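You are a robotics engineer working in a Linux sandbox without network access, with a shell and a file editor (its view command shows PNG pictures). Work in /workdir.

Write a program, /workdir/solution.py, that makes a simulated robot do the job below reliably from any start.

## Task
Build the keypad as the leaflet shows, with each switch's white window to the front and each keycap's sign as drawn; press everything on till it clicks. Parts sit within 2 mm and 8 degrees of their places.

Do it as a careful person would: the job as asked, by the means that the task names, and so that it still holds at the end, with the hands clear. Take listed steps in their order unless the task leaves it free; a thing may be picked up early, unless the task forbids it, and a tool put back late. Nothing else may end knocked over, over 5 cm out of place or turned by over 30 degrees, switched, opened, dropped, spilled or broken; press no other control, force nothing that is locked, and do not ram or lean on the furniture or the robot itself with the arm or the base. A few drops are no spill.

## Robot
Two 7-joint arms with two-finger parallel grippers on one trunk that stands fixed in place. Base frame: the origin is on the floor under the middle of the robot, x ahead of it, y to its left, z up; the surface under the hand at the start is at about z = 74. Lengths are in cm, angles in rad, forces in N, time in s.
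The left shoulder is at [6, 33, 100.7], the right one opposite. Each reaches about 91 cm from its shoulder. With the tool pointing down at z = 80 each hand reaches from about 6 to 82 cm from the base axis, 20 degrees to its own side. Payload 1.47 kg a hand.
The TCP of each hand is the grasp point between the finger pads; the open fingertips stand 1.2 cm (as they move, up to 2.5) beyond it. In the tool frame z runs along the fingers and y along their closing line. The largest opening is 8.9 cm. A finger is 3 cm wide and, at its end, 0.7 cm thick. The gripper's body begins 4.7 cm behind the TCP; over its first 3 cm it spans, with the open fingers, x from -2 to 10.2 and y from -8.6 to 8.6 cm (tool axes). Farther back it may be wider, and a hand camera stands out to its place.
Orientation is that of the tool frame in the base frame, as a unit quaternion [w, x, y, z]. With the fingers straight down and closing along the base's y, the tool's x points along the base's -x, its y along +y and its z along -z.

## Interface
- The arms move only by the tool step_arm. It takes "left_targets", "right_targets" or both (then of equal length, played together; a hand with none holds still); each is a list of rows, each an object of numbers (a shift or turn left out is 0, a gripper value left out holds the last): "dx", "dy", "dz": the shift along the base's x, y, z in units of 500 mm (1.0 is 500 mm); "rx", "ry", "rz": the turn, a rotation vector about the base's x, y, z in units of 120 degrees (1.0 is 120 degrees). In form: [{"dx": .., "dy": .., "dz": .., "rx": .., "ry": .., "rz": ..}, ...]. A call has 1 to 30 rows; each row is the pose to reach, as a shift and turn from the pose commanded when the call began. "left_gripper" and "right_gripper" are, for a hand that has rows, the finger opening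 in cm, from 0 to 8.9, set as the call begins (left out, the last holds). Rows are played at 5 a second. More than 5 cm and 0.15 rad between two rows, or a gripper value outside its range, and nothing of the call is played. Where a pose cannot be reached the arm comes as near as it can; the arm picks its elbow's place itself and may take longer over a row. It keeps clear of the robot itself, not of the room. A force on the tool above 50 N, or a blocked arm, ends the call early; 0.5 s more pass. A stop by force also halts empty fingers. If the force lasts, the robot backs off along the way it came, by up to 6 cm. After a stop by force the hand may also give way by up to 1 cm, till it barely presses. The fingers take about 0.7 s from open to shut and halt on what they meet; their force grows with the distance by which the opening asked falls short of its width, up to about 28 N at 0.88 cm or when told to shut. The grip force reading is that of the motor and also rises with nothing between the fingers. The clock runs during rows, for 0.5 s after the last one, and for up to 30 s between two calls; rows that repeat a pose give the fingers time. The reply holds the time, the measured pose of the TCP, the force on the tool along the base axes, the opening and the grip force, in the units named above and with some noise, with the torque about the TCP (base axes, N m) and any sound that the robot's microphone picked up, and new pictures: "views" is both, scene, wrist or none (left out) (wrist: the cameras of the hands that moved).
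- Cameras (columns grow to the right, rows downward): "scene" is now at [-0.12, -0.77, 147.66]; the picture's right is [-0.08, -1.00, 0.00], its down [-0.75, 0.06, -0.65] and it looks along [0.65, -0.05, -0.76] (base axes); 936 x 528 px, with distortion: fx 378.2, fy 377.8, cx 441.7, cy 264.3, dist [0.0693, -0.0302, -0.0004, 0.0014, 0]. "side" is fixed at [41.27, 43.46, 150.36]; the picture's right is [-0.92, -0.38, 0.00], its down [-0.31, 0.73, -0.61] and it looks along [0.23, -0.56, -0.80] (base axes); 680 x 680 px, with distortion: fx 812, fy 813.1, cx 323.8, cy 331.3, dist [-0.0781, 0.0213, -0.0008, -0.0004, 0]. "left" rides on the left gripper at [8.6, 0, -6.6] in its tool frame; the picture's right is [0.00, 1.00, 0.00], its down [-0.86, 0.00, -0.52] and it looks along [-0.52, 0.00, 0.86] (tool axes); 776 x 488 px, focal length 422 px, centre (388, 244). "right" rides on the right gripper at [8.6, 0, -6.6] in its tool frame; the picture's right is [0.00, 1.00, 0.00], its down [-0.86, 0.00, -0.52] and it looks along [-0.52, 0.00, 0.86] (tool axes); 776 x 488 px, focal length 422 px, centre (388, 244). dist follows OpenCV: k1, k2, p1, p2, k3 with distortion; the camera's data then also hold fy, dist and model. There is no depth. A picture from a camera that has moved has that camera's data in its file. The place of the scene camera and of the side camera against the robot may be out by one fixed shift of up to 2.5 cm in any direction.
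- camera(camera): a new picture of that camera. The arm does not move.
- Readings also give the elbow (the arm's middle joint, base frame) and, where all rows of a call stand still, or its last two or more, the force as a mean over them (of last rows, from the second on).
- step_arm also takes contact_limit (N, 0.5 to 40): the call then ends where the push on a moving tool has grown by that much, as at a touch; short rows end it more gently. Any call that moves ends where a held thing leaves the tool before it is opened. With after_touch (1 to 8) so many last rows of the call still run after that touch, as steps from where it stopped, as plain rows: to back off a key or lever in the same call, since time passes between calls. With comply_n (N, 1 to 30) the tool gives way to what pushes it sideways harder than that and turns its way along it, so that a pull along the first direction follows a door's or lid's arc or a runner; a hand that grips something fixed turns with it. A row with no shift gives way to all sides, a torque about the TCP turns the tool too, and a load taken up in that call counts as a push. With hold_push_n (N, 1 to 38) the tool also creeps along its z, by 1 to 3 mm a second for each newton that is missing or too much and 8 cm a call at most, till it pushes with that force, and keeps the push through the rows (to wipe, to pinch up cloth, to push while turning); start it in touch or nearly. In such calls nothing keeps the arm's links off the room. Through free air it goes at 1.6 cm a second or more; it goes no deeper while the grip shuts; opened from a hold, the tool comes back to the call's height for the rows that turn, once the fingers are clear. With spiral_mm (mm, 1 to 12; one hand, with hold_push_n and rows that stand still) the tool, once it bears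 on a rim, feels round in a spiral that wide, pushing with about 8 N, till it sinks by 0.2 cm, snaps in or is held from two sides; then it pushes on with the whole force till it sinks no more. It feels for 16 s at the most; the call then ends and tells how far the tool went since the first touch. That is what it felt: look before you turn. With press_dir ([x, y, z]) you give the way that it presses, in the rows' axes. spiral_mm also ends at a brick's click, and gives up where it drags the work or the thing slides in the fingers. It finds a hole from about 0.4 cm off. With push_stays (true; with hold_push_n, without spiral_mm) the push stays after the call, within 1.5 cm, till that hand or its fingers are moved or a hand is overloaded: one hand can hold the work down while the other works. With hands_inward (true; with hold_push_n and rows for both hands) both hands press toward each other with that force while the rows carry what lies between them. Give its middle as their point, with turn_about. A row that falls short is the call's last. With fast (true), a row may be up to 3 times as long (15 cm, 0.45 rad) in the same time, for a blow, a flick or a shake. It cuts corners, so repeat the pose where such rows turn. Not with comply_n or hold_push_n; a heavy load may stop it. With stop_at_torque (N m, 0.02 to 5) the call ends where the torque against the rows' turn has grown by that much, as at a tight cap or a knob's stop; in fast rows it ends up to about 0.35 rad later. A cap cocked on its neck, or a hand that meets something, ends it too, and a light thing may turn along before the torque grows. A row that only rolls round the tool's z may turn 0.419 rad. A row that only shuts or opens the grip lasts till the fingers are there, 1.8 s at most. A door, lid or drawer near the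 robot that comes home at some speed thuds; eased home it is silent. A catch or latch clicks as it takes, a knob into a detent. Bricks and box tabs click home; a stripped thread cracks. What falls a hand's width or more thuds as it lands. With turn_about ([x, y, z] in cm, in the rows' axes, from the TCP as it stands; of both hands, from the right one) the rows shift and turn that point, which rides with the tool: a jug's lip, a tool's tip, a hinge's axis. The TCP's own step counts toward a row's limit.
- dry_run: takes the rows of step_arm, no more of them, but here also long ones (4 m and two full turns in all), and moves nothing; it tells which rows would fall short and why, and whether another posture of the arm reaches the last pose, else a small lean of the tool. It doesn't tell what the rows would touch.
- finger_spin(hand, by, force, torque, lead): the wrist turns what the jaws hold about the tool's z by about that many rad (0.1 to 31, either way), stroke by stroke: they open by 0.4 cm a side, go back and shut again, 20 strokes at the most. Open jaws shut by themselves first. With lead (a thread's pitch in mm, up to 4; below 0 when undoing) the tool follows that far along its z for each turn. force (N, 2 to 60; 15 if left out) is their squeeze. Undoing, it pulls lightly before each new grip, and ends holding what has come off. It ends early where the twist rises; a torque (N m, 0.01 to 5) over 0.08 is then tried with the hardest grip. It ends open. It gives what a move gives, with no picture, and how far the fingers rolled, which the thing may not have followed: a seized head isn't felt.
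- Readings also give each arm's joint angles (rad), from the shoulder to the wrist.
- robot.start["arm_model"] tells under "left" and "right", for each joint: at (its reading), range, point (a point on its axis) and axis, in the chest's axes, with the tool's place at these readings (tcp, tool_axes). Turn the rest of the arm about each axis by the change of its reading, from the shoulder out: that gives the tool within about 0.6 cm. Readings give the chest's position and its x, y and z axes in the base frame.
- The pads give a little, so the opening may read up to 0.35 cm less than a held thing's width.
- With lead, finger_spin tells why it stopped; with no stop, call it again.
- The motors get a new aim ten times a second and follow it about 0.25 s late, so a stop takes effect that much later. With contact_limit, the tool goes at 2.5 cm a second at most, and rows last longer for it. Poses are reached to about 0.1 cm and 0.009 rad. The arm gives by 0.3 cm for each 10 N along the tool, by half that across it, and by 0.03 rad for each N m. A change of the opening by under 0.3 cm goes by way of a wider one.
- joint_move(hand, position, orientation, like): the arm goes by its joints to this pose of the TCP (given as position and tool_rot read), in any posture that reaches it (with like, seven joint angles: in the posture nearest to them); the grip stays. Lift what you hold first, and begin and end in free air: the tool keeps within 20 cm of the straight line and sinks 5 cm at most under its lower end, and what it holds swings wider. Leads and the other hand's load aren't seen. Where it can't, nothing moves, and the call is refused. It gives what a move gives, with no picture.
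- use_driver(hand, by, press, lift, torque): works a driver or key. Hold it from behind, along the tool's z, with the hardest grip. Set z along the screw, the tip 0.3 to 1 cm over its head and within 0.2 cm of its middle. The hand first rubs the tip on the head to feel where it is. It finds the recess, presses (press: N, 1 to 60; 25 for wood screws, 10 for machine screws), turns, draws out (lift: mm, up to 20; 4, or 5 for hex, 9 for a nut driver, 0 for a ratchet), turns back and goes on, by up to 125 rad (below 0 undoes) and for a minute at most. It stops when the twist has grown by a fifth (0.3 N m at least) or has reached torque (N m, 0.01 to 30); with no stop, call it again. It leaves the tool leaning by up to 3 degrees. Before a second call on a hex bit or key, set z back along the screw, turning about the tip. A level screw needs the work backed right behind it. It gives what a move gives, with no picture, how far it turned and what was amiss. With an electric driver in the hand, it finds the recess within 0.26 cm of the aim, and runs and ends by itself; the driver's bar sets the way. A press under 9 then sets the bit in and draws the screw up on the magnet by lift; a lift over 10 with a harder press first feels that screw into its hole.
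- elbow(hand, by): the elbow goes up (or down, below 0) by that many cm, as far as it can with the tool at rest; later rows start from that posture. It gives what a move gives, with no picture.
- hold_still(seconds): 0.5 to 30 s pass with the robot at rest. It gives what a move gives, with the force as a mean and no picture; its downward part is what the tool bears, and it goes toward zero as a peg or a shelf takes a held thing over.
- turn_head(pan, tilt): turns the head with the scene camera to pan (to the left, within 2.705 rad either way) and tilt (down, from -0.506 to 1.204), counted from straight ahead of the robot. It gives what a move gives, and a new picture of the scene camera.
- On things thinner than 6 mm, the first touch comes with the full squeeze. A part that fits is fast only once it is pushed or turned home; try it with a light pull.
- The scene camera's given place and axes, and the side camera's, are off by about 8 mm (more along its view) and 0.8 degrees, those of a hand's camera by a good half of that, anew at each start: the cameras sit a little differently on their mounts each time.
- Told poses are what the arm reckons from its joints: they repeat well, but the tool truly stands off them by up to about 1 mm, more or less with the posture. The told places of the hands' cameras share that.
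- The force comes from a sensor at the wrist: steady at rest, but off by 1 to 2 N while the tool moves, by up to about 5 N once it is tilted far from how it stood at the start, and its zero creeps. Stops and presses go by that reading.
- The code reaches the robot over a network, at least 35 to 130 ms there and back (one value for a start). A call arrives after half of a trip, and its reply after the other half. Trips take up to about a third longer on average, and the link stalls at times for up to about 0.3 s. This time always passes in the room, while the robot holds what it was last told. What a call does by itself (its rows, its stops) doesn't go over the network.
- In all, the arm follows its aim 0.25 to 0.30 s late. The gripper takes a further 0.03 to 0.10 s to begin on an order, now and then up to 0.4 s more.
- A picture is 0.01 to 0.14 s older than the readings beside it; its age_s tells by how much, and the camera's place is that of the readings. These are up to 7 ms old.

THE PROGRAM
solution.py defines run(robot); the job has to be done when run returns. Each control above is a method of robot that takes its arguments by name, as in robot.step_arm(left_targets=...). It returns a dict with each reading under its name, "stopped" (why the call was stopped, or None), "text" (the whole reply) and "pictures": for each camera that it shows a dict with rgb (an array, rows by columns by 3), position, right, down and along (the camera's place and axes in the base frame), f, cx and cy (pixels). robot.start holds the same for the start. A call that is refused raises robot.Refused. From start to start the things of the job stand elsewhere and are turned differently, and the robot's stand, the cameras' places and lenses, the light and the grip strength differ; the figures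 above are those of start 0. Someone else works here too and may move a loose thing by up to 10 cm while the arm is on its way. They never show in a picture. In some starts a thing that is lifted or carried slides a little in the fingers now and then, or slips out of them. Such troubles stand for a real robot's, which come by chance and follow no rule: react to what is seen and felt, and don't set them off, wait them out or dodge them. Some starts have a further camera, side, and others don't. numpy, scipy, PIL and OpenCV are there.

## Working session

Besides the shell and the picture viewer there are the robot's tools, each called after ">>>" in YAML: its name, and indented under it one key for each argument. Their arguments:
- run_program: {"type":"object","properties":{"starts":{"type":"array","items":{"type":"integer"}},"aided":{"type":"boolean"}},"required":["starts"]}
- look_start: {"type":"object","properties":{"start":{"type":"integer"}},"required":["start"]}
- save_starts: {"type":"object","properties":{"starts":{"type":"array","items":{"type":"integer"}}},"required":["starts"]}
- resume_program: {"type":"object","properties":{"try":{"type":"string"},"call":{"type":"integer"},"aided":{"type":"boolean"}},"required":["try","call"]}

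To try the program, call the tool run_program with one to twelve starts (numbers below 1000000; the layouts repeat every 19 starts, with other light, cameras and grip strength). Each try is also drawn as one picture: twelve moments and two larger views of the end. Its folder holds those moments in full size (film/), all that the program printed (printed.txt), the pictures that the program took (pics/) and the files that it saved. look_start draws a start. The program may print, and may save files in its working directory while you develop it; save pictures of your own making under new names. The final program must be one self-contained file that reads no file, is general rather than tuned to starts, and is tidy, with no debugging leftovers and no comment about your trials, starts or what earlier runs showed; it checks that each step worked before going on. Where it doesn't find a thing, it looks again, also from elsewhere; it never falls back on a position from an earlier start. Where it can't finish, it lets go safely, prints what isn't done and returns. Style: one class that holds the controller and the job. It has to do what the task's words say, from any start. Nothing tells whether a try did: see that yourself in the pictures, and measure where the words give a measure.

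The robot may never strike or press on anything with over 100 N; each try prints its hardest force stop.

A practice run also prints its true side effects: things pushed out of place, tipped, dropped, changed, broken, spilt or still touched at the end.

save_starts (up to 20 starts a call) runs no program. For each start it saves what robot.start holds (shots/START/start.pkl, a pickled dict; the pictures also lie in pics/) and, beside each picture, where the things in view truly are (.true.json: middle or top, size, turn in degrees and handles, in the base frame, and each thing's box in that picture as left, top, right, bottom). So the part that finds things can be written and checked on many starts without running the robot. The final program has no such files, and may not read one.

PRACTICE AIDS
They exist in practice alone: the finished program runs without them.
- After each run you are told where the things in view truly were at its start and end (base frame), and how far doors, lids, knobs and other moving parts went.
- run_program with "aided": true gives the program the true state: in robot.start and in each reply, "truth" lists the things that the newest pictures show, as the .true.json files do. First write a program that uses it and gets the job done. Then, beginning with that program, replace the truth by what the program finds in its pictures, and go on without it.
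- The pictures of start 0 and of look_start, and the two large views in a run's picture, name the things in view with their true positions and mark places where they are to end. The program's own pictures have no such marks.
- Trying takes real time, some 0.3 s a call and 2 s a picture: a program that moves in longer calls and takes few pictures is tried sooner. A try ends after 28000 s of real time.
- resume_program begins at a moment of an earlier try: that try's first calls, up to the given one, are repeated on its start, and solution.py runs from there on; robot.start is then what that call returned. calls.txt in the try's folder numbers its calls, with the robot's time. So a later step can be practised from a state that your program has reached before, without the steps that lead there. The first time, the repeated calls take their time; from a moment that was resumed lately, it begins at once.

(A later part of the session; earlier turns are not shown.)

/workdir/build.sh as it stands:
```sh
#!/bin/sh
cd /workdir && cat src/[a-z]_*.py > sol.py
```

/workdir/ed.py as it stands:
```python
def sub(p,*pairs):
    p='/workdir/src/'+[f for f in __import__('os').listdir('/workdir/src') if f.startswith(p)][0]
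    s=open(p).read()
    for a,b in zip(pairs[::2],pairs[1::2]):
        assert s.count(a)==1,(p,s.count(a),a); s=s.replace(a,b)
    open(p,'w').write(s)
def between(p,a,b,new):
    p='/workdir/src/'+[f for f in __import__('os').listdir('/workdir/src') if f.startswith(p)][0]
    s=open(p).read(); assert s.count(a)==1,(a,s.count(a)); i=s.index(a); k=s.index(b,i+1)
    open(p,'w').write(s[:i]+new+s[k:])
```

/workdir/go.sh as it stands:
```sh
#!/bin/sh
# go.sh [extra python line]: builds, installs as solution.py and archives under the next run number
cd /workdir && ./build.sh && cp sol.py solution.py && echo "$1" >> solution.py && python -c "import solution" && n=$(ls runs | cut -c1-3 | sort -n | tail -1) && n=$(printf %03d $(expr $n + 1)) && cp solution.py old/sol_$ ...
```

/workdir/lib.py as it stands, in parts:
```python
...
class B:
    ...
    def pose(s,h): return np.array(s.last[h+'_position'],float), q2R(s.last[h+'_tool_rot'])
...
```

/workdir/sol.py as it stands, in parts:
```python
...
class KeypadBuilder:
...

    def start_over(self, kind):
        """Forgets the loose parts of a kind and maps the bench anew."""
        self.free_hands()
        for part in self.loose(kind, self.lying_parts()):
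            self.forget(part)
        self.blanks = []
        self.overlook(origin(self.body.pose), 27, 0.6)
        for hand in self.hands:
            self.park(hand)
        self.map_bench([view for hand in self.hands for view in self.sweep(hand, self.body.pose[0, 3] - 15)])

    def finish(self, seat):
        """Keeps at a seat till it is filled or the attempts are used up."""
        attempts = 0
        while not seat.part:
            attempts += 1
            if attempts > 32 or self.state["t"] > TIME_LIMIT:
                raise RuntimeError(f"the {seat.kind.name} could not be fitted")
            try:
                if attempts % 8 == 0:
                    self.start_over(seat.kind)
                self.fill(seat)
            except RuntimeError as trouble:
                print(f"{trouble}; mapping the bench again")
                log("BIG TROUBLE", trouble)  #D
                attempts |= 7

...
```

View /workdir/v/maps.png

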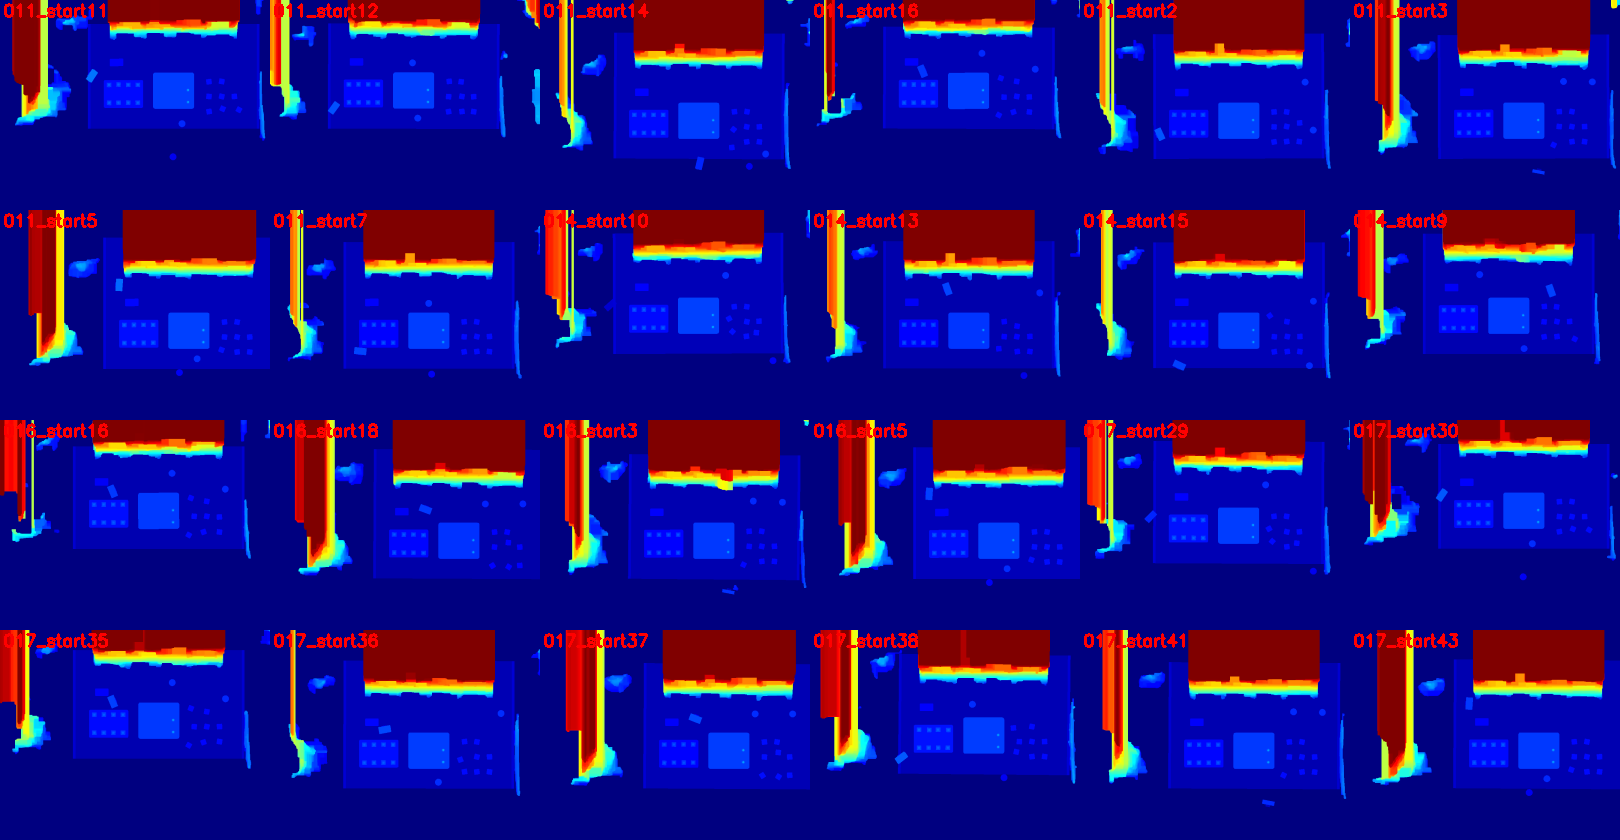

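```bash
cd /workdir && export OMP_NUM_THREADS=1; python - <<'E'
from ed import *
sub('f','''    def start_over(self, kind):
        """Forgets the loose parts of a kind and maps the bench anew."""
''','''    def start_over(self, kind, back):
        """Forgets the loose parts of a kind and maps the bench anew from that far before the body."""
''','self.body.pose[0, 3] - 15)','self.body.pose[0, 3] - back)',
'self.start_over(seat.kind)','self.start_over(seat.kind, 13 + attempts / 4)')
E
./go.sh 'TIME_LIMIT=1500'
```

```text
next run 018
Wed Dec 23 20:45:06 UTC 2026
```

>>> run_program:
  starts: [39,40,42,44,45,27,28,31,32,33,34,54]

```text
start 39: the program ran to its end; ended at 572 s after 416 calls; force stops 0; side effects: none; picture: runs/018_start39/film.png
truly, at the start (base frame, cm): key switch middle [61.7, 23.5, 75.8], turned -90.0 degrees; key switch middle [61.7, 20.3, 75.8], turned 0.0 degrees; key switch middle [61.7, 17.1, 75.8], turned -90.0 degrees; key switch middle [61.7, 13.9, 75.8], turned -90.0 degrees; key switch middle [55.7, 23.5, 75.8], turned -180.0 degrees; key switch middle [55.7, 20.3, 75.8], turned -90.0 degrees; key switch middle [55.7, 17.1, 75.8], turned 0.0 degrees; key switch middle [55.7, 13.9, 75.8], turned -90.0 degrees; blue screen middle [70.4, 6.8, 75.3], turned 104.0 degrees; blue keycap middle [57.7, -18.2, 75.2], turned -86.0 degrees; green keycap middle [54.3, -20.1, 75.2], turned -79.0 degrees; purple keycap middle [62.7, -14.0, 75.2], turned -10.0 degrees; red keycap middle [52.7, -9.8, 75.2], turned -80.0 degrees; white keycap middle [57.7, -9.8, 75.2], turned -95.0 degrees; yellow keycap middle [62.7, -9.8, 75.2], turned -174.0 degrees; orange keycap middle [52.7, -14.0, 75.2], turned -83.0 degrees
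truly, at the end (base frame, cm): key switch middle [59.9, 6.8, 76.5], turned -90.0 degrees; key switch middle [55.9, 6.8, 76.5], turned -90.0 degrees; key switch middle [59.9, 2.6, 76.5], turned -90.0 degrees; key switch middle [55.9, 4.7, 76.5], turned -90.0 degrees; key switch middle [55.9, 0.5, 76.5], turned -90.0 degrees; key switch middle [59.9, 4.7, 76.5], turned -91.0 degrees; key switch middle [55.9, 2.6, 76.5], turned -90.0 degrees; key switch middle [59.9, 0.5, 76.5], turned -90.0 degrees; blue screen middle [63.8, 3.7, 76.6], turned -90.0 degrees; blue keycap middle [59.9, 6.8, 77.5], turned -90.0 degrees; green keycap middle [59.9, 4.7, 77.5], turned -90.0 degrees; purple keycap middle [59.9, 2.6, 77.5], turned -89.0 degrees; red keycap middle [59.9, 0.5, 77.5], turned -90.0 degrees; white keycap middle [55.9, 6.8, 77.5], turned -90.0 degrees; yellow keycap middle [55.9, 4.7, 77.5], turned -90.0 degrees; orange keycap middle [55.9, 2.6, 77.5], turned -90.0 degrees
The keypad is built.

start 40: the program ran to its end; ended at 515 s after 412 calls; force stops 0; side effects: none; picture: runs/018_start40/film.png
truly, at the start (base frame, cm): key switch middle [61.7, 18.5, 75.8], turned -90.0 degrees; key switch middle [61.7, 15.3, 75.8], turned 0.0 degrees; key switch middle [61.7, 12.1, 75.8], turned -90.0 degrees; key switch middle [61.7, 8.9, 75.8], turned -90.0 degrees; key switch middle [55.7, 18.5, 75.8], turned -180.0 degrees; key switch middle [55.7, 15.3, 75.8], turned -90.0 degrees; key switch middle [55.7, 12.1, 75.8], turned 0.0 degrees; key switch middle [55.7, 8.9, 75.8], turned -90.0 degrees; blue screen middle [55.1, 23.5, 75.5], turned 25.0 degrees; blue keycap middle [58.9, -23.3, 75.2], turned 4.0 degrees; green keycap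 middle [52.7, -23.2, 75.2], turned -98.0 degrees; purple keycap middle [62.7, -19.0, 75.2], turned -10.0 degrees; red keycap middle [52.7, -14.8, 75.2], turned -80.0 degrees; white keycap middle [57.7, -14.8, 75.2], turned -95.0 degrees; yellow keycap middle [62.7, -14.8, 75.2], turned -174.0 degrees; orange keycap middle [52.7, -19.0, 75.2], turned -83.0 degrees
truly, at the end (base frame, cm): key switch middle [59.8, -0.3, 76.5], turned -90.0 degrees; key switch middle [59.8, 1.8, 76.5], turned -90.0 degrees; key switch middle [55.8, -0.4, 76.5], turned -90.0 degrees; key switch middle [59.8, -4.5, 76.5], turned -90.0 degrees; key switch middle [55.8, -4.6, 76.5], turned -90.0 degrees; key switch middle [59.8, -2.4, 76.5], turned -90.0 degrees; key switch middle [55.8, 1.7, 76.5], turned -89.0 degrees; key switch middle [55.8, -2.5, 76.5], turned -90.0 degrees; blue screen middle [63.7, -1.4, 76.6], turned -90.0 degrees; blue keycap middle [59.8, 1.8, 77.5], turned -90.0 degrees; green keycap middle [59.8, -0.3, 77.5], turned -90.0 degrees; purple keycap middle [59.8, -2.4, 77.5], turned -90.0 degrees; red keycap middle [59.8, -4.5, 77.5], turned -90.0 degrees; white keycap middle [55.8, 1.7, 77.5], turned -90.0 degrees; yellow keycap middle [55.8, -0.4, 77.5], turned -90.0 degrees; orange keycap middle [55.8, -2.5, 77.5], turned -90.0 degrees
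The keypad is built.

start 42: the program ran to its end; ended at 498 s after 391 calls; force stops 0; side effects: none; picture: runs/018_start42/film.png
truly, at the start (base frame, cm): key switch middle [61.7, 18.5, 75.8], turned -90.0 degrees; key switch middle [61.7, 15.3, 75.8], turned 0.0 degrees; key switch middle [61.7, 12.1, 75.8], turned -90.0 degrees; key switch middle [61.7, 8.9, 75.8], turned -90.0 degrees; key switch middle [55.7, 18.5, 75.8], turned -180.0 degrees; key switch middle [55.7, 15.3, 75.8], turned -90.0 degrees; key switch middle [55.7, 12.1, 75.8], turned 0.0 degrees; key switch middle [55.7, 8.9, 75.8], turned -90.0 degrees; blue screen middle [50.5, 12.6, 75.3], turned 25.0 degrees; blue keycap middle [57.7, -23.2, 75.2], turned -86.0 degrees; green keycap middle [52.7, -23.2, 75.2], turned -98.0 degrees; purple keycap middle [62.7, -19.0, 75.2], turned -10.0 degrees; red keycap middle [52.7, -14.8, 75.2], turned -80.0 degrees; white keycap middle [56.3, -13.1, 75.2], turned -122.0 degrees; yellow keycap middle [62.7, -14.8, 75.2], turned -174.0 degrees; orange keycap middle [52.7, -19.0, 75.2], turned -83.0 degrees
truly, at the end (base frame, cm): key switch middle [59.9, -0.3, 76.5], turned -90.0 degrees; key switch middle [59.9, 1.8, 76.5], turned -90.0 degrees; key switch middle [55.9, -0.3, 76.5], turned -90.0 degrees; key switch middle [59.9, -2.4, 76.5], turned -91.0 degrees; key switch middle [55.9, -4.5, 76.5], turned -89.0 degrees; key switch middle [59.9, -4.5, 76.5], turned -90.0 degrees; key switch middle [55.9, 1.8, 76.5], turned -90.0 degrees; key switch middle [55.9, -2.4, 76.5], turned -90.0 degrees; blue screen middle [63.8, -1.3, 76.6], turned -90.0 degrees; blue keycap middle [59.9, 1.8, 77.5], turned -90.0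 degrees; green keycap middle [59.9, -0.3, 77.5], turned -91.0 degrees; purple keycap middle [59.9, -2.4, 77.5], turned -90.0 degrees; red keycap middle [59.9, -4.5, 77.5], turned -90.0 degrees; white keycap middle [55.9, 1.8, 77.5], turned -90.0 degrees; yellow keycap middle [55.9, -0.3, 77.5], turned -91.0 degrees; orange keycap middle [55.9, -2.4, 77.5], turned -90.0 degrees
The keypad is built.

start 44: the program ran to its end; ended at 524 s after 395 calls; force stops 0; side effects: none; picture: runs/018_start44/film.png
truly, at the start (base frame, cm): key switch middle [66.7, 23.5, 75.8], turned -90.0 degrees; key switch middle [66.7, 20.3, 75.8], turned 0.0 degrees; key switch middle [66.7, 17.1, 75.8], turned -90.0 degrees; key switch middle [66.7, 13.9, 75.8], turned -90.0 degrees; key switch middle [60.7, 23.5, 75.8], turned -180.0 degrees; key switch middle [60.7, 20.3, 75.8], turned -90.0 degrees; key switch middle [60.7, 17.1, 75.8], turned 0.0 degrees; key switch middle [60.7, 13.9, 75.8], turned -90.0 degrees; blue screen middle [54.8, 6.3, 75.3], turned -178.0 degrees; blue keycap middle [62.7, -18.2, 75.2], turned -86.0 degrees; green keycap middle [56.6, -17.9, 75.2], turned -112.0 degrees; purple keycap middle [67.7, -14.0, 75.2], turned -10.0 degrees; red keycap middle [57.6, -7.9, 75.2], turned 82.0 degrees; white keycap middle [62.7, -9.8, 75.2], turned -95.0 degrees; yellow keycap middle [66.4, -9.0, 75.2], turned -71.0 degrees; orange keycap middle [57.7, -14.0, 75.2], turned -83.0 degrees
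truly, at the end (base frame, cm): key switch middle [64.9, 0.5, 76.5], turned -89.0 degrees; key switch middle [60.9, 4.7, 76.5], turned -89.0 degrees; key switch middle [64.9, 4.7, 76.5], turned -90.0 degrees; key switch middle [64.8, 6.8, 76.5], turned -90.0 degrees; key switch middle [60.9, 0.5, 76.5], turned -90.0 degrees; key switch middle [60.8, 6.8, 76.5], turned -89.0 degrees; key switch middle [60.9, 2.6, 76.5], turned -89.0 degrees; key switch middle [64.9, 2.6, 76.5], turned -89.0 degrees; blue screen middle [68.8, 3.7, 76.6], turned -90.0 degrees; blue keycap middle [64.8, 6.8, 77.5], turned -89.0 degrees; green keycap middle [64.9, 4.7, 77.5], turned -90.0 degrees; purple keycap middle [64.9, 2.6, 77.5], turned -89.0 degrees; red keycap middle [64.9, 0.5, 77.5], turned -90.0 degrees; white keycap middle [60.8, 6.8, 77.5], turned -90.0 degrees; yellow keycap middle [60.9, 4.7, 77.5], turned -90.0 degrees; orange keycap middle [60.9, 2.6, 77.5], turned -90.0 degrees
The keypad is built.

start 45: the program ran to its end; ended at 859 s after 583 calls; force stops 0; side effects: none; picture: runs/018_start45/film.png
truly, at the start (base frame, cm): key switch middle [61.7, 18.5, 75.8], turned -90.0 degrees; key switch middle [61.7, 15.3, 75.8], turned 0.0 degrees; key switch middle [61.7, 12.1, 75.8], turned -90.0 degrees; key switch middle [61.7, 8.9, 75.8], turned -90.0 degrees; key switch middle [55.7, 18.5, 75.8], turned -180.0 degrees; key switch middle [55.7, 15.3, 75.8], turned -90.0 degrees; key switch middle [55.7, 12.1, 75.8], turned 0.0 degrees; key switch middle [55.7, 8.9, 75.8], turned -90.0 degrees; blue screen middle [52.8, 19.9, 75.3], turned 84.0 degrees; blue keycap middle [57.7, -23.2, 75.2], turned -86.0 degrees; green keycap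 middle [52.7, -23.2, 75.2], turned -98.0 degrees; purple keycap middle [62.7, -19.0, 75.2], turned -10.0 degrees; red keycap middle [52.7, -14.8, 75.2], turned -80.0 degrees; white keycap middle [57.7, -14.8, 75.2], turned -95.0 degrees; yellow keycap middle [62.7, -14.8, 75.2], turned -174.0 degrees; orange keycap middle [52.7, -19.0, 75.2], turned -83.0 degrees
truly, at the end (base frame, cm): key switch middle [55.6, -2.1, 76.5], turned -89.0 degrees; key switch middle [59.6, 2.2, 76.5], turned -89.0 degrees; key switch middle [59.6, 0.1, 76.5], turned -90.0 degrees; key switch middle [59.6, -4.1, 76.5], turned -89.0 degrees; key switch middle [55.6, 0.0, 76.5], turned -89.0 degrees; key switch middle [59.6, -2.0, 76.5], turned -90.0 degrees; key switch middle [55.6, 2.1, 76.5], turned -89.0 degrees; key switch middle [55.6, -4.2, 76.5], turned -89.0 degrees; blue screen middle [63.5, -0.9, 76.6], turned -90.0 degrees; blue keycap middle [59.6, 2.2, 77.5], turned -89.0 degrees; green keycap middle [59.6, 0.1, 77.5], turned -89.0 degrees; purple keycap middle [59.6, -2.0, 77.5], turned -88.0 degrees; red keycap middle [59.6, -4.1, 77.5], turned -89.0 degrees; white keycap middle [55.6, 2.1, 77.5], turned -90.0 degrees; yellow keycap middle [55.6, 0.0, 77.5], turned -89.0 degrees; orange keycap middle [55.6, -2.1, 77.5], turned -89.0 degrees
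the part slipped out of the fingers; looking again
the place for the switch is not where it was; looking again
the part slipped out of the fingers; looking again
The keypad is built.

start 27: the program ran to its end; ended at 554 s after 425 calls; force stops 0; side effects: none; picture: runs/018_start27/film.png
truly, at the start (base frame, cm): key switch middle [61.7, 18.5, 75.8], turned -90.0 degrees; key switch middle [61.7, 15.3, 75.8], turned 0.0 degrees; key switch middle [61.7, 12.1, 75.8], turned -90.0 degrees; key switch middle [61.7, 8.9, 75.8], turned -90.0 degrees; key switch middle [55.7, 18.5, 75.8], turned -180.0 degrees; key switch middle [55.7, 15.3, 75.8], turned -90.0 degrees; key switch middle [55.7, 12.1, 75.8], turned 0.0 degrees; key switch middle [55.7, 8.9, 75.8], turned -90.0 degrees; blue screen middle [68.4, -13.5, 75.3], turned 87.0 degrees; blue keycap middle [57.7, -23.2, 75.2], turned -86.0 degrees; green keycap middle [52.7, -23.2, 75.2], turned -98.0 degrees; purple keycap middle [62.7, -19.0, 75.2], turned -10.0 degrees; red keycap middle [52.7, -14.8, 75.2], turned -80.0 degrees; white keycap middle [57.7, -14.8, 75.2], turned -95.0 degrees; yellow keycap middle [61.3, -12.9, 75.2], turned -19.0 degrees; orange keycap middle [52.7, -19.0, 75.2], turned -83.0 degrees
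truly, at the end (base frame, cm): key switch middle [59.9, -0.2, 76.5], turned -90.0 degrees; key switch middle [55.9, 1.9, 76.5], turned -90.0 degrees; key switch middle [59.9, -4.4, 76.5], turned -90.0 degrees; key switch middle [59.9, -2.3, 76.5], turned -91.0 degrees; key switch middle [55.9, -4.4, 76.5], turned -91.0 degrees; key switch middle [55.9, -2.3, 76.5], turned -91.0 degrees; key switch middle [55.9, -0.2, 76.5], turned -90.0 degrees; key switch middle [59.9, 1.9, 76.5], turned -90.0 degrees; blue screen middle [63.8, -1.3, 76.6], turned -90.0 degrees; blue keycap middle [59.9, 1.9, 77.5], turned -90.0 degrees; green keycap middle [59.9, -0.2, 77.5], turned -91.0 degrees; purple keycap middle [59.9, -2.3, 77.5], turned -91.0 degrees; red keycap middle [59.9, -4.4, 77.5], turned -91.0 degrees; white keycap middle [55.9, 1.9, 77.5], turned -90.0 degrees; yellow keycap middle [55.9, -0.2, 77.5], turned -90.0 degrees; orange keycap middle [55.9, -2.3, 77.5], turned -90.0 degrees
The keypad is built.

start 28: the program ran to its end; ended at 539 s after 411 calls; force stops 0; side effects: none; picture: runs/018_start28/film.png
truly, at the start (base frame, cm): key switch middle [66.7, 18.5, 75.8], turned -90.0 degrees; key switch middle [66.7, 15.3, 75.8], turned 0.0 degrees; key switch middle [66.7, 12.1, 75.8], turned -90.0 degrees; key switch middle [66.7, 8.9, 75.8], turned -90.0 degrees; key switch middle [60.7, 18.5, 75.8], turned -180.0 degrees; key switch middle [60.7, 15.3, 75.8], turned -90.0 degrees; key switch middle [60.7, 12.1, 75.8], turned 0.0 degrees; key switch middle [60.7, 8.9, 75.8], turned -90.0 degrees; blue screen middle [73.1, -17.0, 75.3], turned 19.0 degrees; blue keycap middle [62.7, -23.2, 75.2], turned -86.0 degrees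; green keycap middle [56.9, -24.9, 75.2], turned 153.0 degrees; purple keycap middle [67.7, -19.0, 75.2], turned -10.0 degrees; red keycap middle [57.7, -14.8, 75.2], turned -80.0 degrees; white keycap middle [62.7, -14.8, 75.2], turned -95.0 degrees; yellow keycap middle [67.7, -14.8, 75.2], turned -174.0 degrees; orange keycap middle [57.7, -19.0, 75.2], turned -83.0 degrees
truly, at the end (base frame, cm): key switch middle [64.8, -0.3, 76.5], turned -90.0 degrees; key switch middle [64.8, 1.8, 76.5], turned -90.0 degrees; key switch middle [60.8, -2.4, 76.5], turned -90.0 degrees; key switch middle [64.8, -2.4, 76.5], turned -90.0 degrees; key switch middle [60.8, -4.5, 76.5], turned -90.0 degrees; key switch middle [60.8, -0.3, 76.5], turned -90.0 degrees; key switch middle [60.8, 1.8, 76.5], turned -90.0 degrees; key switch middle [64.8, -4.5, 76.5], turned -90.0 degrees; blue screen middle [68.7, -1.3, 76.6], turned -90.0 degrees; blue keycap middle [64.8, 1.8, 77.5], turned -90.0 degrees; green keycap middle [64.8, -0.3, 77.5], turned -90.0 degrees; purple keycap middle [64.8, -2.4, 77.5], turned -90.0 degrees; red keycap middle [64.8, -4.5, 77.5], turned -90.0 degrees; white keycap middle [60.8, 1.8, 77.5], turned -91.0 degrees; yellow keycap middle [60.8, -0.3, 77.5], turned -90.0 degrees; orange keycap middle [60.8, -2.4, 77.5], turned -90.0 degrees
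The keypad is built.

start 31: the program ran to its end; ended at 578 s after 416 calls; force stops 0; side effects: none; picture: runs/018_start31/film.png
truly, at the start (base frame, cm): key switch middle [71.7, 23.5, 75.8], turned -90.0 degrees; key switch middle [71.7, 20.3, 75.8], turned 0.0 degrees; key switch middle [71.7, 17.1, 75.8], turned -90.0 degrees; key switch middle [71.7, 13.9, 75.8], turned -90.0 degrees; key switch middle [65.7, 23.5, 75.8], turned -180.0 degrees; key switch middle [65.7, 20.3, 75.8], turned -90.0 degrees; key switch middle [65.7, 17.1, 75.8], turned 0.0 degrees; key switch middle [65.7, 13.9, 75.8], turned -90.0 degrees; blue screen middle [63.9, 28.5, 75.4], turned 144.0 degrees; blue keycap middle [67.7, -18.2, 75.2], turned -86.0 degrees; green keycap middle [62.7, -18.2, 75.2], turned -98.0 degrees; purple keycap middle [72.7, -14.0, 75.2], turned -10.0 degrees; red keycap middle [62.7, -9.8, 75.2], turned -80.0 degrees; white keycap middle [67.7, -9.8, 75.2], turned -95.0 degrees; yellow keycap middle [72.7, -9.8, 75.2], turned -174.0 degrees; orange keycap middle [62.7, -14.0, 75.2], turned -83.0 degrees
truly, at the end (base frame, cm): key switch middle [69.8, 4.7, 76.5], turned -90.0 degrees; key switch middle [65.8, 4.8, 76.5], turned -90.0 degrees; key switch middle [69.8, 2.6, 76.5], turned -90.0 degrees; key switch middle [69.8, 6.8, 76.5], turned -90.0 degrees; key switch middle [65.8, 0.6, 76.5], turned -90.0 degrees; key switch middle [65.8, 6.9, 76.5], turned -90.0 degrees; key switch middle [65.8, 2.7, 76.5], turned -90.0 degrees; key switch middle [69.8, 0.5, 76.5], turned -90.0 degrees; blue screen middle [73.7, 3.7, 76.6], turned -90.0 degrees; blue keycap middle [69.8, 6.8, 77.5], turned -90.0 degrees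; green keycap middle [69.8, 4.7, 77.5], turned -90.0 degrees; purple keycap middle [69.8, 2.6, 77.5], turned -91.0 degrees; red keycap middle [69.8, 0.5, 77.5], turned -90.0 degrees; white keycap middle [65.8, 6.9, 77.5], turned -90.0 degrees; yellow keycap middle [65.8, 4.8, 77.5], turned -90.0 degrees; orange keycap middle [65.8, 2.7, 77.5], turned -90.0 degrees
The keypad is built.

start 32: the program ran to its end; ended at 641 s after 461 calls; force stops 0; side effects: none; picture: runs/018_start32/film.png
truly, at the start (base frame, cm): key switch middle [61.7, 18.5, 75.8], turned -90.0 degrees; key switch middle [61.7, 15.3, 75.8], turned 0.0 degrees; key switch middle [61.7, 12.1, 75.8], turned -90.0 degrees; key switch middle [61.7, 8.9, 75.8], turned -90.0 degrees; key switch middle [55.7, 18.5, 75.8], turned -180.0 degrees; key switch middle [55.7, 15.3, 75.8], turned -90.0 degrees; key switch middle [55.7, 12.1, 75.8], turned 0.0 degrees; key switch middle [55.7, 8.9, 75.8], turned -90.0 degrees; blue screen middle [73.6, 4.4, 75.3], turned 19.0 degrees; blue keycap middle [57.7, -23.2, 75.2], turned -86.0 degrees; green keycap middle [52.7, -23.2, 75.2], turned -98.0 degrees; purple keycap middle [61.2, -19.1, 75.2], turned 170.0 degrees; red keycap middle [53.7, -13.0, 75.2], turned -176.0 degrees; white keycap middle [57.7, -14.8, 75.2], turned -95.0 degrees; yellow keycap middle [62.7, -14.8, 75.2], turned -174.0 degrees; orange keycap middle [52.7, -19.0, 75.2], turned -83.0 degrees
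truly, at the end (base frame, cm): key switch middle [59.8, -0.3, 76.5], turned -90.0 degrees; key switch middle [59.8, 1.8, 76.5], turned -90.0 degrees; key switch middle [59.8, -2.4, 76.5], turned -90.0 degrees; key switch middle [59.8, -4.5, 76.5], turned -90.0 degrees; key switch middle [55.8, -4.5, 76.5], turned -89.0 degrees; key switch middle [55.8, -0.3, 76.5], turned -90.0 degrees; key switch middle [55.8, 1.8, 76.5], turned -90.0 degrees; key switch middle [55.8, -2.4, 76.5], turned -90.0 degrees; blue screen middle [63.7, -1.3, 76.6], turned -90.0 degrees; blue keycap middle [59.8, 1.8, 77.5], turned -90.0 degrees; green keycap middle [59.8, -0.3, 77.5], turned -89.0 degrees; purple keycap middle [59.8, -2.4, 77.5], turned -90.0 degrees; red keycap middle [59.8, -4.5, 77.5], turned -90.0 degrees; white keycap middle [55.8, 1.8, 77.5], turned -91.0 degrees; yellow keycap middle [55.8, -0.3, 77.5], turned -90.0 degrees; orange keycap middle [55.8, -2.4, 77.5], turned -90.0 degrees
the part slipped out of the fingers; looking again
The keypad is built.

start 33: the program ran to its end; ended at 499 s after 394 calls; force stops 0; side effects: none; picture: runs/018_start33/film.png
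truly, at the start (base frame, cm): key switch middle [61.7, 18.5, 75.8], turned -90.0 degrees; key switch middle [61.7, 15.3, 75.8], turned 0.0 degrees; key switch middle [61.7, 12.1, 75.8], turned -90.0 degrees; key switch middle [61.7, 8.9, 75.8], turned -90.0 degrees; key switch middle [55.7, 18.5, 75.8], turned -180.0 degrees; key switch middle [55.7, 15.3, 75.8], turned -90.0 degrees; key switch middle [55.7, 12.1, 75.8], turned 0.0 degrees; key switch middle [55.7, 8.9, 75.8], turned -90.0 degrees; blue screen middle [45.6, -3.1, 74.8], turned -13.0 degrees; blue keycap middle [57.7, -23.2, 75.2], turned -86.0 degrees; green keycap middle [52.7, -23.2, 75.2], turned -98.0 degrees; purple keycap middle [62.7, -19.0, 75.2], turned -10.0 degrees; red keycap middle [50.8, -13.9, 75.2], turned -175.0 degrees; white keycap middle [56.8, -14.5, 75.2], turned -38.0 degrees; yellow keycap middle [62.7, -14.8, 75.2], turned -174.0 degrees; orange keycap middle [52.7, -19.0, 75.2], turned -83.0 degrees
truly, at the end (base frame, cm): key switch middle [59.9, -2.4, 76.5], turned -90.0 degrees; key switch middle [59.8, 1.8, 76.5], turned -90.0 degrees; key switch middle [59.9, -4.5, 76.5], turned -89.0 degrees; key switch middle [55.9, -2.4, 76.5], turned -90.0 degrees; key switch middle [55.9, -4.5, 76.5], turned -90.0 degrees; key switch middle [55.8, -0.3, 76.5], turned -90.0 degrees; key switch middle [59.8, -0.3, 76.5], turned -90.0 degrees; key switch middle [55.8, 1.8, 76.5], turned -90.0 degrees; blue screen middle [63.7, -1.3, 76.6], turned -89.0 degrees; blue keycap middle [59.8, 1.8, 77.5], turned -90.0 degrees; green keycap middle [59.8, -0.3, 77.5], turned -90.0 degrees; purple keycap middle [59.9, -2.4, 77.5], turned -89.0 degrees; red keycap middle [59.9,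 -4.5, 77.5], turned -89.0 degrees; white keycap middle [55.8, 1.8, 77.5], turned -90.0 degrees; yellow keycap middle [55.8, -0.3, 77.5], turned -89.0 degrees; orange keycap middle [55.9, -2.4, 77.5], turned -89.0 degrees
The keypad is built.

start 34: the program ran to its end; ended at 526 s after 405 calls; force stops 0; side effects: none; picture: runs/018_start34/film.png
truly, at the start (base frame, cm): key switch middle [61.7, 18.5, 75.8], turned -90.0 degrees; key switch middle [61.7, 15.3, 75.8], turned 0.0 degrees; key switch middle [61.7, 12.1, 75.8], turned -90.0 degrees; key switch middle [61.7, 8.9, 75.8], turned -90.0 degrees; key switch middle [55.7, 18.5, 75.8], turned -180.0 degrees; key switch middle [55.7, 15.3, 75.8], turned -90.0 degrees; key switch middle [55.7, 12.1, 75.8], turned 0.0 degrees; key switch middle [55.7, 8.9, 75.8], turned -90.0 degrees; blue screen middle [48.1, 16.9, 75.3], turned 65.0 degrees; blue keycap middle [57.7, -23.2, 75.2], turned -86.0 degrees; green keycap middle [52.7, -23.2, 75.2], turned -98.0 degrees; purple keycap middle [62.7, -19.0, 75.2], turned -10.0 degrees; red keycap middle [52.7, -14.8, 75.2], turned -80.0 degrees; white keycap middle [57.7, -14.8, 75.2], turned -95.0 degrees; yellow keycap middle [64.7, -13.3, 75.2], turned -54.0 degrees; orange keycap middle [52.7, -19.0, 75.2], turned -83.0 degrees
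truly, at the end (base frame, cm): key switch middle [55.9, -0.2, 76.5], turned -90.0 degrees; key switch middle [55.9, -2.3, 76.5], turned -90.0 degrees; key switch middle [59.9, -4.4, 76.5], turned -90.0 degrees; key switch middle [59.9, -2.3, 76.5], turned -90.0 degrees; key switch middle [55.9, -4.4, 76.5], turned -90.0 degrees; key switch middle [59.9, -0.2, 76.5], turned -90.0 degrees; key switch middle [59.9, 1.9, 76.5], turned -90.0 degrees; key switch middle [55.9, 1.9, 76.5], turned -90.0 degrees; blue screen middle [63.8, -1.3, 76.6], turned -90.0 degrees; blue keycap middle [59.9, 1.9, 77.5], turned -90.0 degrees; green keycap middle [59.9, -0.2, 77.5], turned -90.0 degrees; purple keycap middle [59.9, -2.3, 77.5], turned -90.0 degrees; red keycap middle [59.9, -4.4, 77.5], turned -90.0 degrees; white keycap middle [55.9, 1.9, 77.5], turned -89.0 degrees; yellow keycap middle [55.9, -0.2, 77.5], turned -90.0 degrees; orange keycap middle [55.9, -2.3, 77.5], turned -90.0 degrees
a finger met something beside the knob; looking again
The keypad is built.

start 54: the program ran to its end; ended at 585 s after 411 calls; force stops 0; side effects: none; picture: runs/018_start54/film.png
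truly, at the start (base frame, cm): key switch middle [71.7, 18.5, 75.8], turned -90.0 degrees; key switch middle [71.7, 15.3, 75.8], turned 0.0 degrees; key switch middle [71.7, 12.1, 75.8], turned -90.0 degrees; key switch middle [71.7, 8.9, 75.8], turned -90.0 degrees; key switch middle [65.7, 18.5, 75.8], turned -180.0 degrees; key switch middle [65.7, 15.3, 75.8], turned -90.0 degrees; key switch middle [65.7, 12.1, 75.8], turned 0.0 degrees; key switch middle [65.7, 8.9, 75.8], turned -90.0 degrees; blue screen middle [76.1, 12.2, 75.3], turned -157.0 degrees; blue keycap middle [67.7, -23.2, 75.2], turned -86.0 degrees; green keycap middle [62.7, -23.2, 75.2], turned -98.0 degrees; purple keycap middle [72.7, -19.0, 75.2], turned -10.0 degrees; red keycap middle [61.5, -13.0, 75.2], turned 151.0 degrees; white keycap middle [67.7, -14.8, 75.2], turned -95.0 degrees; yellow keycap middle [73.8, -13.7, 75.2], turned -112.0 degrees; orange keycap middle [62.5, -17.9, 75.2], turned -72.0 degrees
truly, at the end (base frame, cm): key switch middle [69.8, -0.3, 76.5], turned -89.0 degrees; key switch middle [69.8, 1.8, 76.5], turned -91.0 degrees; key switch middle [65.8, -4.5, 76.5], turned -90.0 degrees; key switch middle [69.8, -2.4, 76.5], turned -90.0 degrees; key switch middle [65.8, -2.4, 76.5], turned -91.0 degrees; key switch middle [69.8, -4.5, 76.5], turned -90.0 degrees; key switch middle [65.8, 1.8, 76.5], turned -90.0 degrees; key switch middle [65.8, -0.3, 76.5], turned -91.0 degrees; blue screen middle [73.7, -1.3, 76.6], turned -90.0 degrees; blue keycap middle [69.8, 1.8, 77.5], turned -90.0 degrees; green keycap middle [69.8, -0.3, 77.5], turned -90.0 degrees; purple keycap middle [69.8, -2.4, 77.5], turned -90.0 degrees; red keycap middle [69.8,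 -4.5, 77.5], turned -90.0 degrees; white keycap middle [65.8, 1.8, 77.5], turned -90.0 degrees; yellow keycap middle [65.8, -0.3, 77.5], turned -91.0 degrees; orange keycap middle [65.8, -2.4, 77.5], turned -90.0 degrees
The keypad is built.
```

```bash
cd /workdir; for r in runs/018_*; do echo $r; grep -h "shove\|TROUBLE\|gone\|pop\|out of reach\|replan\|thud" $r/log.txt | cut -c1-150; done; grep -v "stops so far" runs/018_start45/log.txt | awk '/TROUBLE/{c=45} c>0{print; c--}' | grep -v "press\|settle\|follow tray" | cut -c1-160
```

```text
runs/018_start27
runs/018_start28
 330  431.6    replan [-0.40 0.02 -0.01 -0.000 -0.000 -0.026] 0.30
runs/018_start31
runs/018_start32
 168  214.3 TROUBLE the part slipped out of the fingers
 223  314.5       NOTE left hand out of reach, approached as far as the arm can: row 14 (row 14: joint 1 at its end (1 is at the shoulder); short by 0
 224  315.3       NOTE left hand out of reach, approached as far as the arm can: row 1 (row 1: joint 1 at its end (1 is at the shoulder); short by 1.9
runs/018_start33
runs/018_start34
 372  467.7 TROUBLE a finger met something beside the knob
runs/018_start39
runs/018_start40
 205  274.2       NOTE heard: pop
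runs/018_start42
runs/018_start44
 349  460.2    replan [0.39 -0.19 0.00 -0.000 0.004 -0.000] 0.31
runs/018_start45
  54   90.0 TROUBLE the part slipped out of the fingers
 163  246.0 TROUBLE the place for the switch is not where it was
 164  248.2       NOTE heard: pop
 202  305.7    replan [0.09 -0.08 -0.02 -0.000 0.001 -0.016] -0.66
 209  314.9 TROUBLE the part slipped out of the fingers
 224  365.6    replan [0.08 0.12 -0.07 -0.000 -0.001 -0.051] -0.51
runs/018_start54
  54   90.0 TROUBLE the part slipped out of the fingers
  58   97.0    follow body [-0.08 0.02 -0.01 0.000 0.000 0.001] 0.90
  61  102.7    follow body [0.05 0.00 0.00 0.000 0.000 -0.001] 0.83
  61  102.7    noticed switch 0.81 0 [57.24 9.67 76.48 0.069 -0.76 0.17]
  63  108.2    follow body [0.03 -0.05 -0.01 0.000 0.000 -0.001] 0.91
  67  116.7    follow body [-0.13 -0.07 -0.01 0.001 -0.000 0.001] 0.83
  67  116.7    examined switch 0.77 3 [57.08 9.60 76.72] was [57.16 9.65 76.56] tilt 42.21
  67  116.7 plan switch left cost 1.44 from [61.66 12.06 75.77] 0.03 to [59.85 -0.38 76.41] 0.00 leans 0.03 0.00 own 0.87
  69  133.5    seen 0.86 [0.01 0.01 -0.00 -0.001 -0.001 -0.002]
  72  137.3    gripped 1.40 [1.10 0.00 0.50] [0.02 -0.01 0.04 0.004 0.000 -0.000]
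  76  142.1    in hand 0.86 [0.03 0.00 0.03 -0.000 0.007 -0.001] w 1.40
  76  142.1    follow body [0.03 0.16 0.06 -0.000 -0.000 0.001] 0.86
  82  147.4       NOTE heard: snap
  83  148.3       eased [0.05 -0.01 -0.04 -0.001 -0.001 -0.001] [3.10 0.30 1.70] [0.09 0.05 -0.14]
  84  149.3       let go [-0.07 -0.02 -0.18 -0.001 -0.001 -0.001] [0.30 0.10 0.10] 2.28
  85  150.6 ==== seat 2 cpu 45.29
  85  150.6 plan switch left cost 1.44 from [55.66 15.40 75.77] 0.04 to [59.88 -2.32 76.47] 0.00 leans 0.04 0.00 own 0.87
  87  152.7    seen 0.86 [0.01 -0.00 -0.00 -0.001 0.000 -0.009]
  90  156.5    gripped 1.40 [1.90 0.10 1.20] [0.01 -0.04 0.10 0.000 0.002 -0.003]
  94  161.5    in hand 0.67 [0.05 0.00 0.06 0.017 -0.004 -0.001] w 1.40
  94  161.5    follow body [-0.01 0.00 -0.02 0.000 -0.000 0.001] 0.81
 163  246.0 TROUBLE the place for the switch is not where it was
 164  248.2       NOTE heard: pop
 167  257.4    follow body [-0.25 0.18 0.00 0.000 0.000 0.010] 0.86
 172  264.9    in hand 0.89 [-0.01 0.01 0.00 -0.027 -0.022 0.003] w 1.40
 179  271.4       eased [0.06 0.01 -0.01 -0.002 -0.000 0.003] [-2.00 -1.70 4.50] [0.04 -0.01 0.06]
 180  272.9       let go [0.07 -0.02 -0.01 -0.001 -0.000 0.001] [0.00 -0.70 0.40] 2.28
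 181  274.1 plan switch right cost 1.52 from [61.74 8.94 75.73] 0.00 to [55.63 -0.03 76.44] 0.00 leans 0.00 0.00 own 0.87
 184  281.0    seen 0.88 [0.02 0.02 -0.00 -0.000 -0.000 -0.003]
 187  285.3    gripped 1.40 [-0.60 -2.60 0.10] [-0.01 -0.07 0.02 -0.002 0.002 -0.001]
 191  291.6    in hand 0.85 [-0.01 0.01 0.01 -0.004 0.007 0.002] w 1.40
 191  291.6    follow body [-0.03 0.01 -0.02 0.000 0.001 0.002] 0.85
 197  297.4       NOTE heard: snap
 198  298.3       eased [0.03 -0.08 -0.03 -0.003 -0.003 0.002] [0.60 -0.60 2.60] [-0.06 -0.05 -0.13]
 199  299.4       let go [-0.06 -0.05 -0.23 -0.003 0.005 0.001] [-0.20 0.00 0.00] 2.28
 200  300.6 ==== seat 6 cpu 53.49
 200  300.6 plan switch right cost 5.87 from [55.61 8.99 75.73] 0.01 to [55.65 15.39 75.74] 0.00 leans 0.01 0.00 own 1.31
 202  305.7    seen 0.82 [0.04 -0.02 0.00 -0.000 0.001 -0.013]
 202  305.7    replan [0.09 -0.08 -0.02 -0.000 0.001 -0.016] -0.66
 202  305.7 plan switch right cost 6.26 from [55.71 8.91 75.71] 0.02 to [55.72 15.32 75.72] 0.00 leans 0.02 0.00 own 1.70
 204  308.6    seen 0.83 [0.01 -0.01 -0.00 0.001 -0.000 -0.003]
 208  313.2    gripped 1.40 [0.00 0.00 0.20] [-0.02 -0.03 -0.00 -0.000 -0.006 0.000]
 209  314.9       NOTE stopped in row 3 (right hand): the held thing left the tool; the commanded pose is now the measured one
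 209  314.9 TROUBLE the part slipped out of the fingers
 212  317.8    follow body [0.03 -0.01 -0.02 0.000 0.000 -0.002] 0.86
 215  323.6    follow body [0.02 0.02 0.06 -0.000 -0.000 -0.001] 0.83
 215  323.6    noticed switch 0.54 0 [55.65 8.86 76.50 1.63 -1.02 -0.82]
 217  331.4    follow body [0.06 -0.02 -0.02 0.000 0.000 0.000] 0.76
 221  339.8    follow body [-0.12 -0.09 0.00 0.001 -0.000 0.000] 0.78
 221  339.8    examined switch 0.67 3 [55.59 8.95 76.43] was [55.55 8.82 76.47] tilt 113.42
 221  339.8 plan switch left cost 14.01 from [57.07 9.56 76.63] 42.34 to [50.91 6.00 75.47] 74.36 leans 17.66 14.36 own 1.00
 224  365.6    seen 0.75 [-0.01 0.03 -0.01 -0.000 -0.001 -0.050]
 224  365.6    replan [0.08 0.12 -0.07 -0.000 -0.001 -0.051] -0.51
 224  365.6 plan switch left cost 14.32 from [57.14 9.68 76.56] 42.41 to [50.91 6.30 75.47] 74.36 leans 17.59 14.36 own 1.76
 226  371.0    seen 0.75 [0.00 0.01 -0.01 -0.000 -0.001 -0.004]
 229  374.6    gripped 1.56 [0.10 0.60 0.30] [0.02 0.02 -0.02 -0.008 0.004 0.001]
 233  379.4    in hand 0.92 [-0.05 -0.01 -0.02 0.007 -0.10 -0.002] w 1.56
 235  380.5    in hand 0.96 [-0.02 -0.00 0.01 0.004 -0.026 -0.001] w 1.56
 241  386.1       eased [0.03 -0.00 0.12 0.005 -0.003 -0.001] [-0.60 0.90 3.70] [0.00 0.00 0.00]
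 242  387.2       let go [0.03 0.01 -0.09 0.005 -0.003 -0.001] [0.70 0.00 0.10] 2.24
 249  397.3    follow body [-0.00 0.03 0.04 0.000 -0.001 -0.000] 0.82
 249  397.3    examined switch 0.82 3 [50.81 6.34 75.60] was [50.80 6.30 75.50] tilt 74.38
 249  397.3 plan switch left cost 9.63 from [50.92 6.34 75.57] 74.38 to [61.75 8.98 75.74] 0.00 leans 69.38 5.00 own 1.24
 251  418.8    seen 0.85 [-0.15 -0.11 -0.02 0.001 -0.001 -0.013]
 254  422.3    gripped 1.36 [1.50 -2.40 1.60] [0.06 -0.05 0.01 -0.002 -0.007 0.004]
 258  428.6    in hand 0.62 [-0.01 0.01 0.02 -0.005 0.028 0.001] w 1.36
```

```bash
cd /workdir && grep -v "stops so far" runs/018_start32/log.txt | grep -B8 -A48 TROUBLE | grep -v "press\|settle\|follow tray" | cut -c1-160; echo; grep -v "stops so far" runs/018_start34/log.txt | grep -B6 -A14 TROUBLE | grep -v "press\|follow tray" | cut -c1-160
```

```text
 160  201.1       let go [-0.08 0.06 -0.06 0.001 -0.000 -0.000] [0.30 -0.10 0.70] 2.28
 161  202.5 ==== seat 7 cpu 30.41
 161  202.5 plan switch left cost 1.62 from [55.72 18.53 75.72] 0.01 to [55.91 -4.52 76.43] 0.00 leans 0.01 0.00 own 0.87
 163  206.1    seen 0.88 [-0.01 -0.01 -0.00 0.001 0.000 -0.003]
 166  209.9    gripped 1.40 [0.60 0.10 -0.50] [-0.01 -0.05 0.05 0.001 -0.002 0.001]
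 168  214.3       NOTE stopped in row 13 (left hand): the held thing left the tool; the commanded pose is now the measured one
 168  214.3 TROUBLE the part slipped out of the fingers
 173  226.0    follow body [-0.07 0.06 0.02 -0.000 0.000 -0.001] 0.85
 175  227.7    follow body [0.02 -0.01 0.02 -0.000 0.000 0.001] 0.84
 175  227.7    noticed switch 0.83 0 [55.70 8.73 76.49 -0.37 -0.22 -0.85]
 178  238.1    follow body [0.01 -0.04 -0.02 -0.000 -0.000 -0.001] 0.80
 182  246.5    follow body [0.02 0.02 -0.02 0.001 -0.000 0.001] 0.83
 182  246.5    examined switch 0.86 3 [55.83 8.85 76.29] was [55.70 8.77 76.60] tilt 23.84
 182  246.5 plan switch left cost 5.97 from [55.84 8.80 76.19] 23.84 to [55.75 8.92 75.73] 0.00 leans 23.84 0.00 own 1.03
 184  263.8    seen 0.89 [0.00 -0.00 -0.01 0.001 -0.001 0.002]
 187  267.3    gripped 1.36 [-1.00 -0.90 1.60] [0.00 0.00 0.09 -0.006 0.002 -0.001]
 191  272.1    in hand 0.85 [-0.05 0.01 -0.03 0.001 -0.004 -0.001] w 1.36
 198  278.4       eased [-0.00 0.01 -0.02 0.004 0.001 0.000] [-2.80 1.30 5.70] [0.00 0.00 0.00]
 199  279.8       let go [-0.00 0.02 -0.01 0.000 0.002 0.000] [0.40 0.50 -0.60] 2.24
 200  281.1 plan switch left cost 1.46 from [55.75 8.91 75.76] 0.00 to [55.89 -4.49 76.42] 0.00 leans 0.00 0.00 own 0.87
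 202  284.6    seen 0.90 [0.03 -0.00 -0.00 0.000 0.000 -0.000]
 206  289.1    gripped 1.40 [-0.10 1.20 -0.40] [-0.01 -0.00 0.06 -0.002 -0.000 0.007]
 210  295.4    in hand 0.90 [-0.02 0.01 -0.01 -0.005 -0.000 0.000] w 1.40
 210  295.4    follow body [0.03 -0.02 0.03 0.000 0.001 0.001] 0.84
 215  299.9       NOTE heard: snap
 216  300.7       eased [-0.05 0.08 -0.05 -0.003 -0.001 -0.000] [-1.10 3.30 0.30] [0.00 0.00 0.00]
 217  301.8       let go [-0.04 -0.00 0.07 -0.003 -0.001 -0.000] [0.10 0.50 -0.70] 2.28
 218  303.0 ==== seat 8 cpu 52.06
 222  310.7    follow body [-0.03 0.03 -0.03 0.000 0.000 0.001] 0.72

 367  459.7       let go [-0.08 -0.12 -0.32 -0.001 0.001 -0.004] [-0.30 0.50 -0.10] 2.97
 368  460.9 ==== seat 18 cpu 53.68
 368  460.9 plan knob right cost 0.64 from [69.58 -27.72 74.66] 0.08 to [55.96 -7.79 76.69] 0.00 leans 0.08 0.00 own 0.46
 370  464.9    seen 0.68 [-0.13 -0.14 -0.01 0.004 0.002 -0.000]
 372  467.7       NOTE stopped in row 4 (right hand): the force on the tool changed by as much as was asked; the commanded pose now lies on the row's line, as f
 372  467.7       settle [0.06 -0.07 0.21 0.000 0.004 0.001]
 372  467.7 TROUBLE a finger met something beside the knob
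 375  472.9    follow body [0.00 0.08 0.00 -0.000 -0.001 0.003] 0.94
 383  486.3    examined knob 0.75 3 [69.44 -27.70 75.55] was [69.45 -27.86 75.39] tilt 1.92
 383  486.3 plan knob right cost 0.61 from [69.42 -27.68 74.81] 1.92 to [55.97 -7.72 76.69] 0.00 leans 1.92 0.00 own 0.36
 385  500.2    seen 0.58 [-0.06 -0.01 -0.01 0.000 -0.001 0.000]
 387  502.9       NOTE stopped in row 4 (right hand): the force on the tool changed by as much as was asked; the commanded pose now lies on the row's line, as f
 387  502.9       settle [-0.01 -0.04 0.13 0.006 -0.002 -0.003]
 388  503.9    gripped 2.17 [-0.20 0.30 0.10] [-0.02 -0.04 0.12 0.006 -0.002 -0.003]
 392  509.0    in hand 0.79 [-0.00 -0.00 0.04 0.004 0.028 0.000] w 2.17
 392  509.0    follow body [-0.03 -0.07 -0.01 -0.001 -0.000 -0.000] 0.90
```

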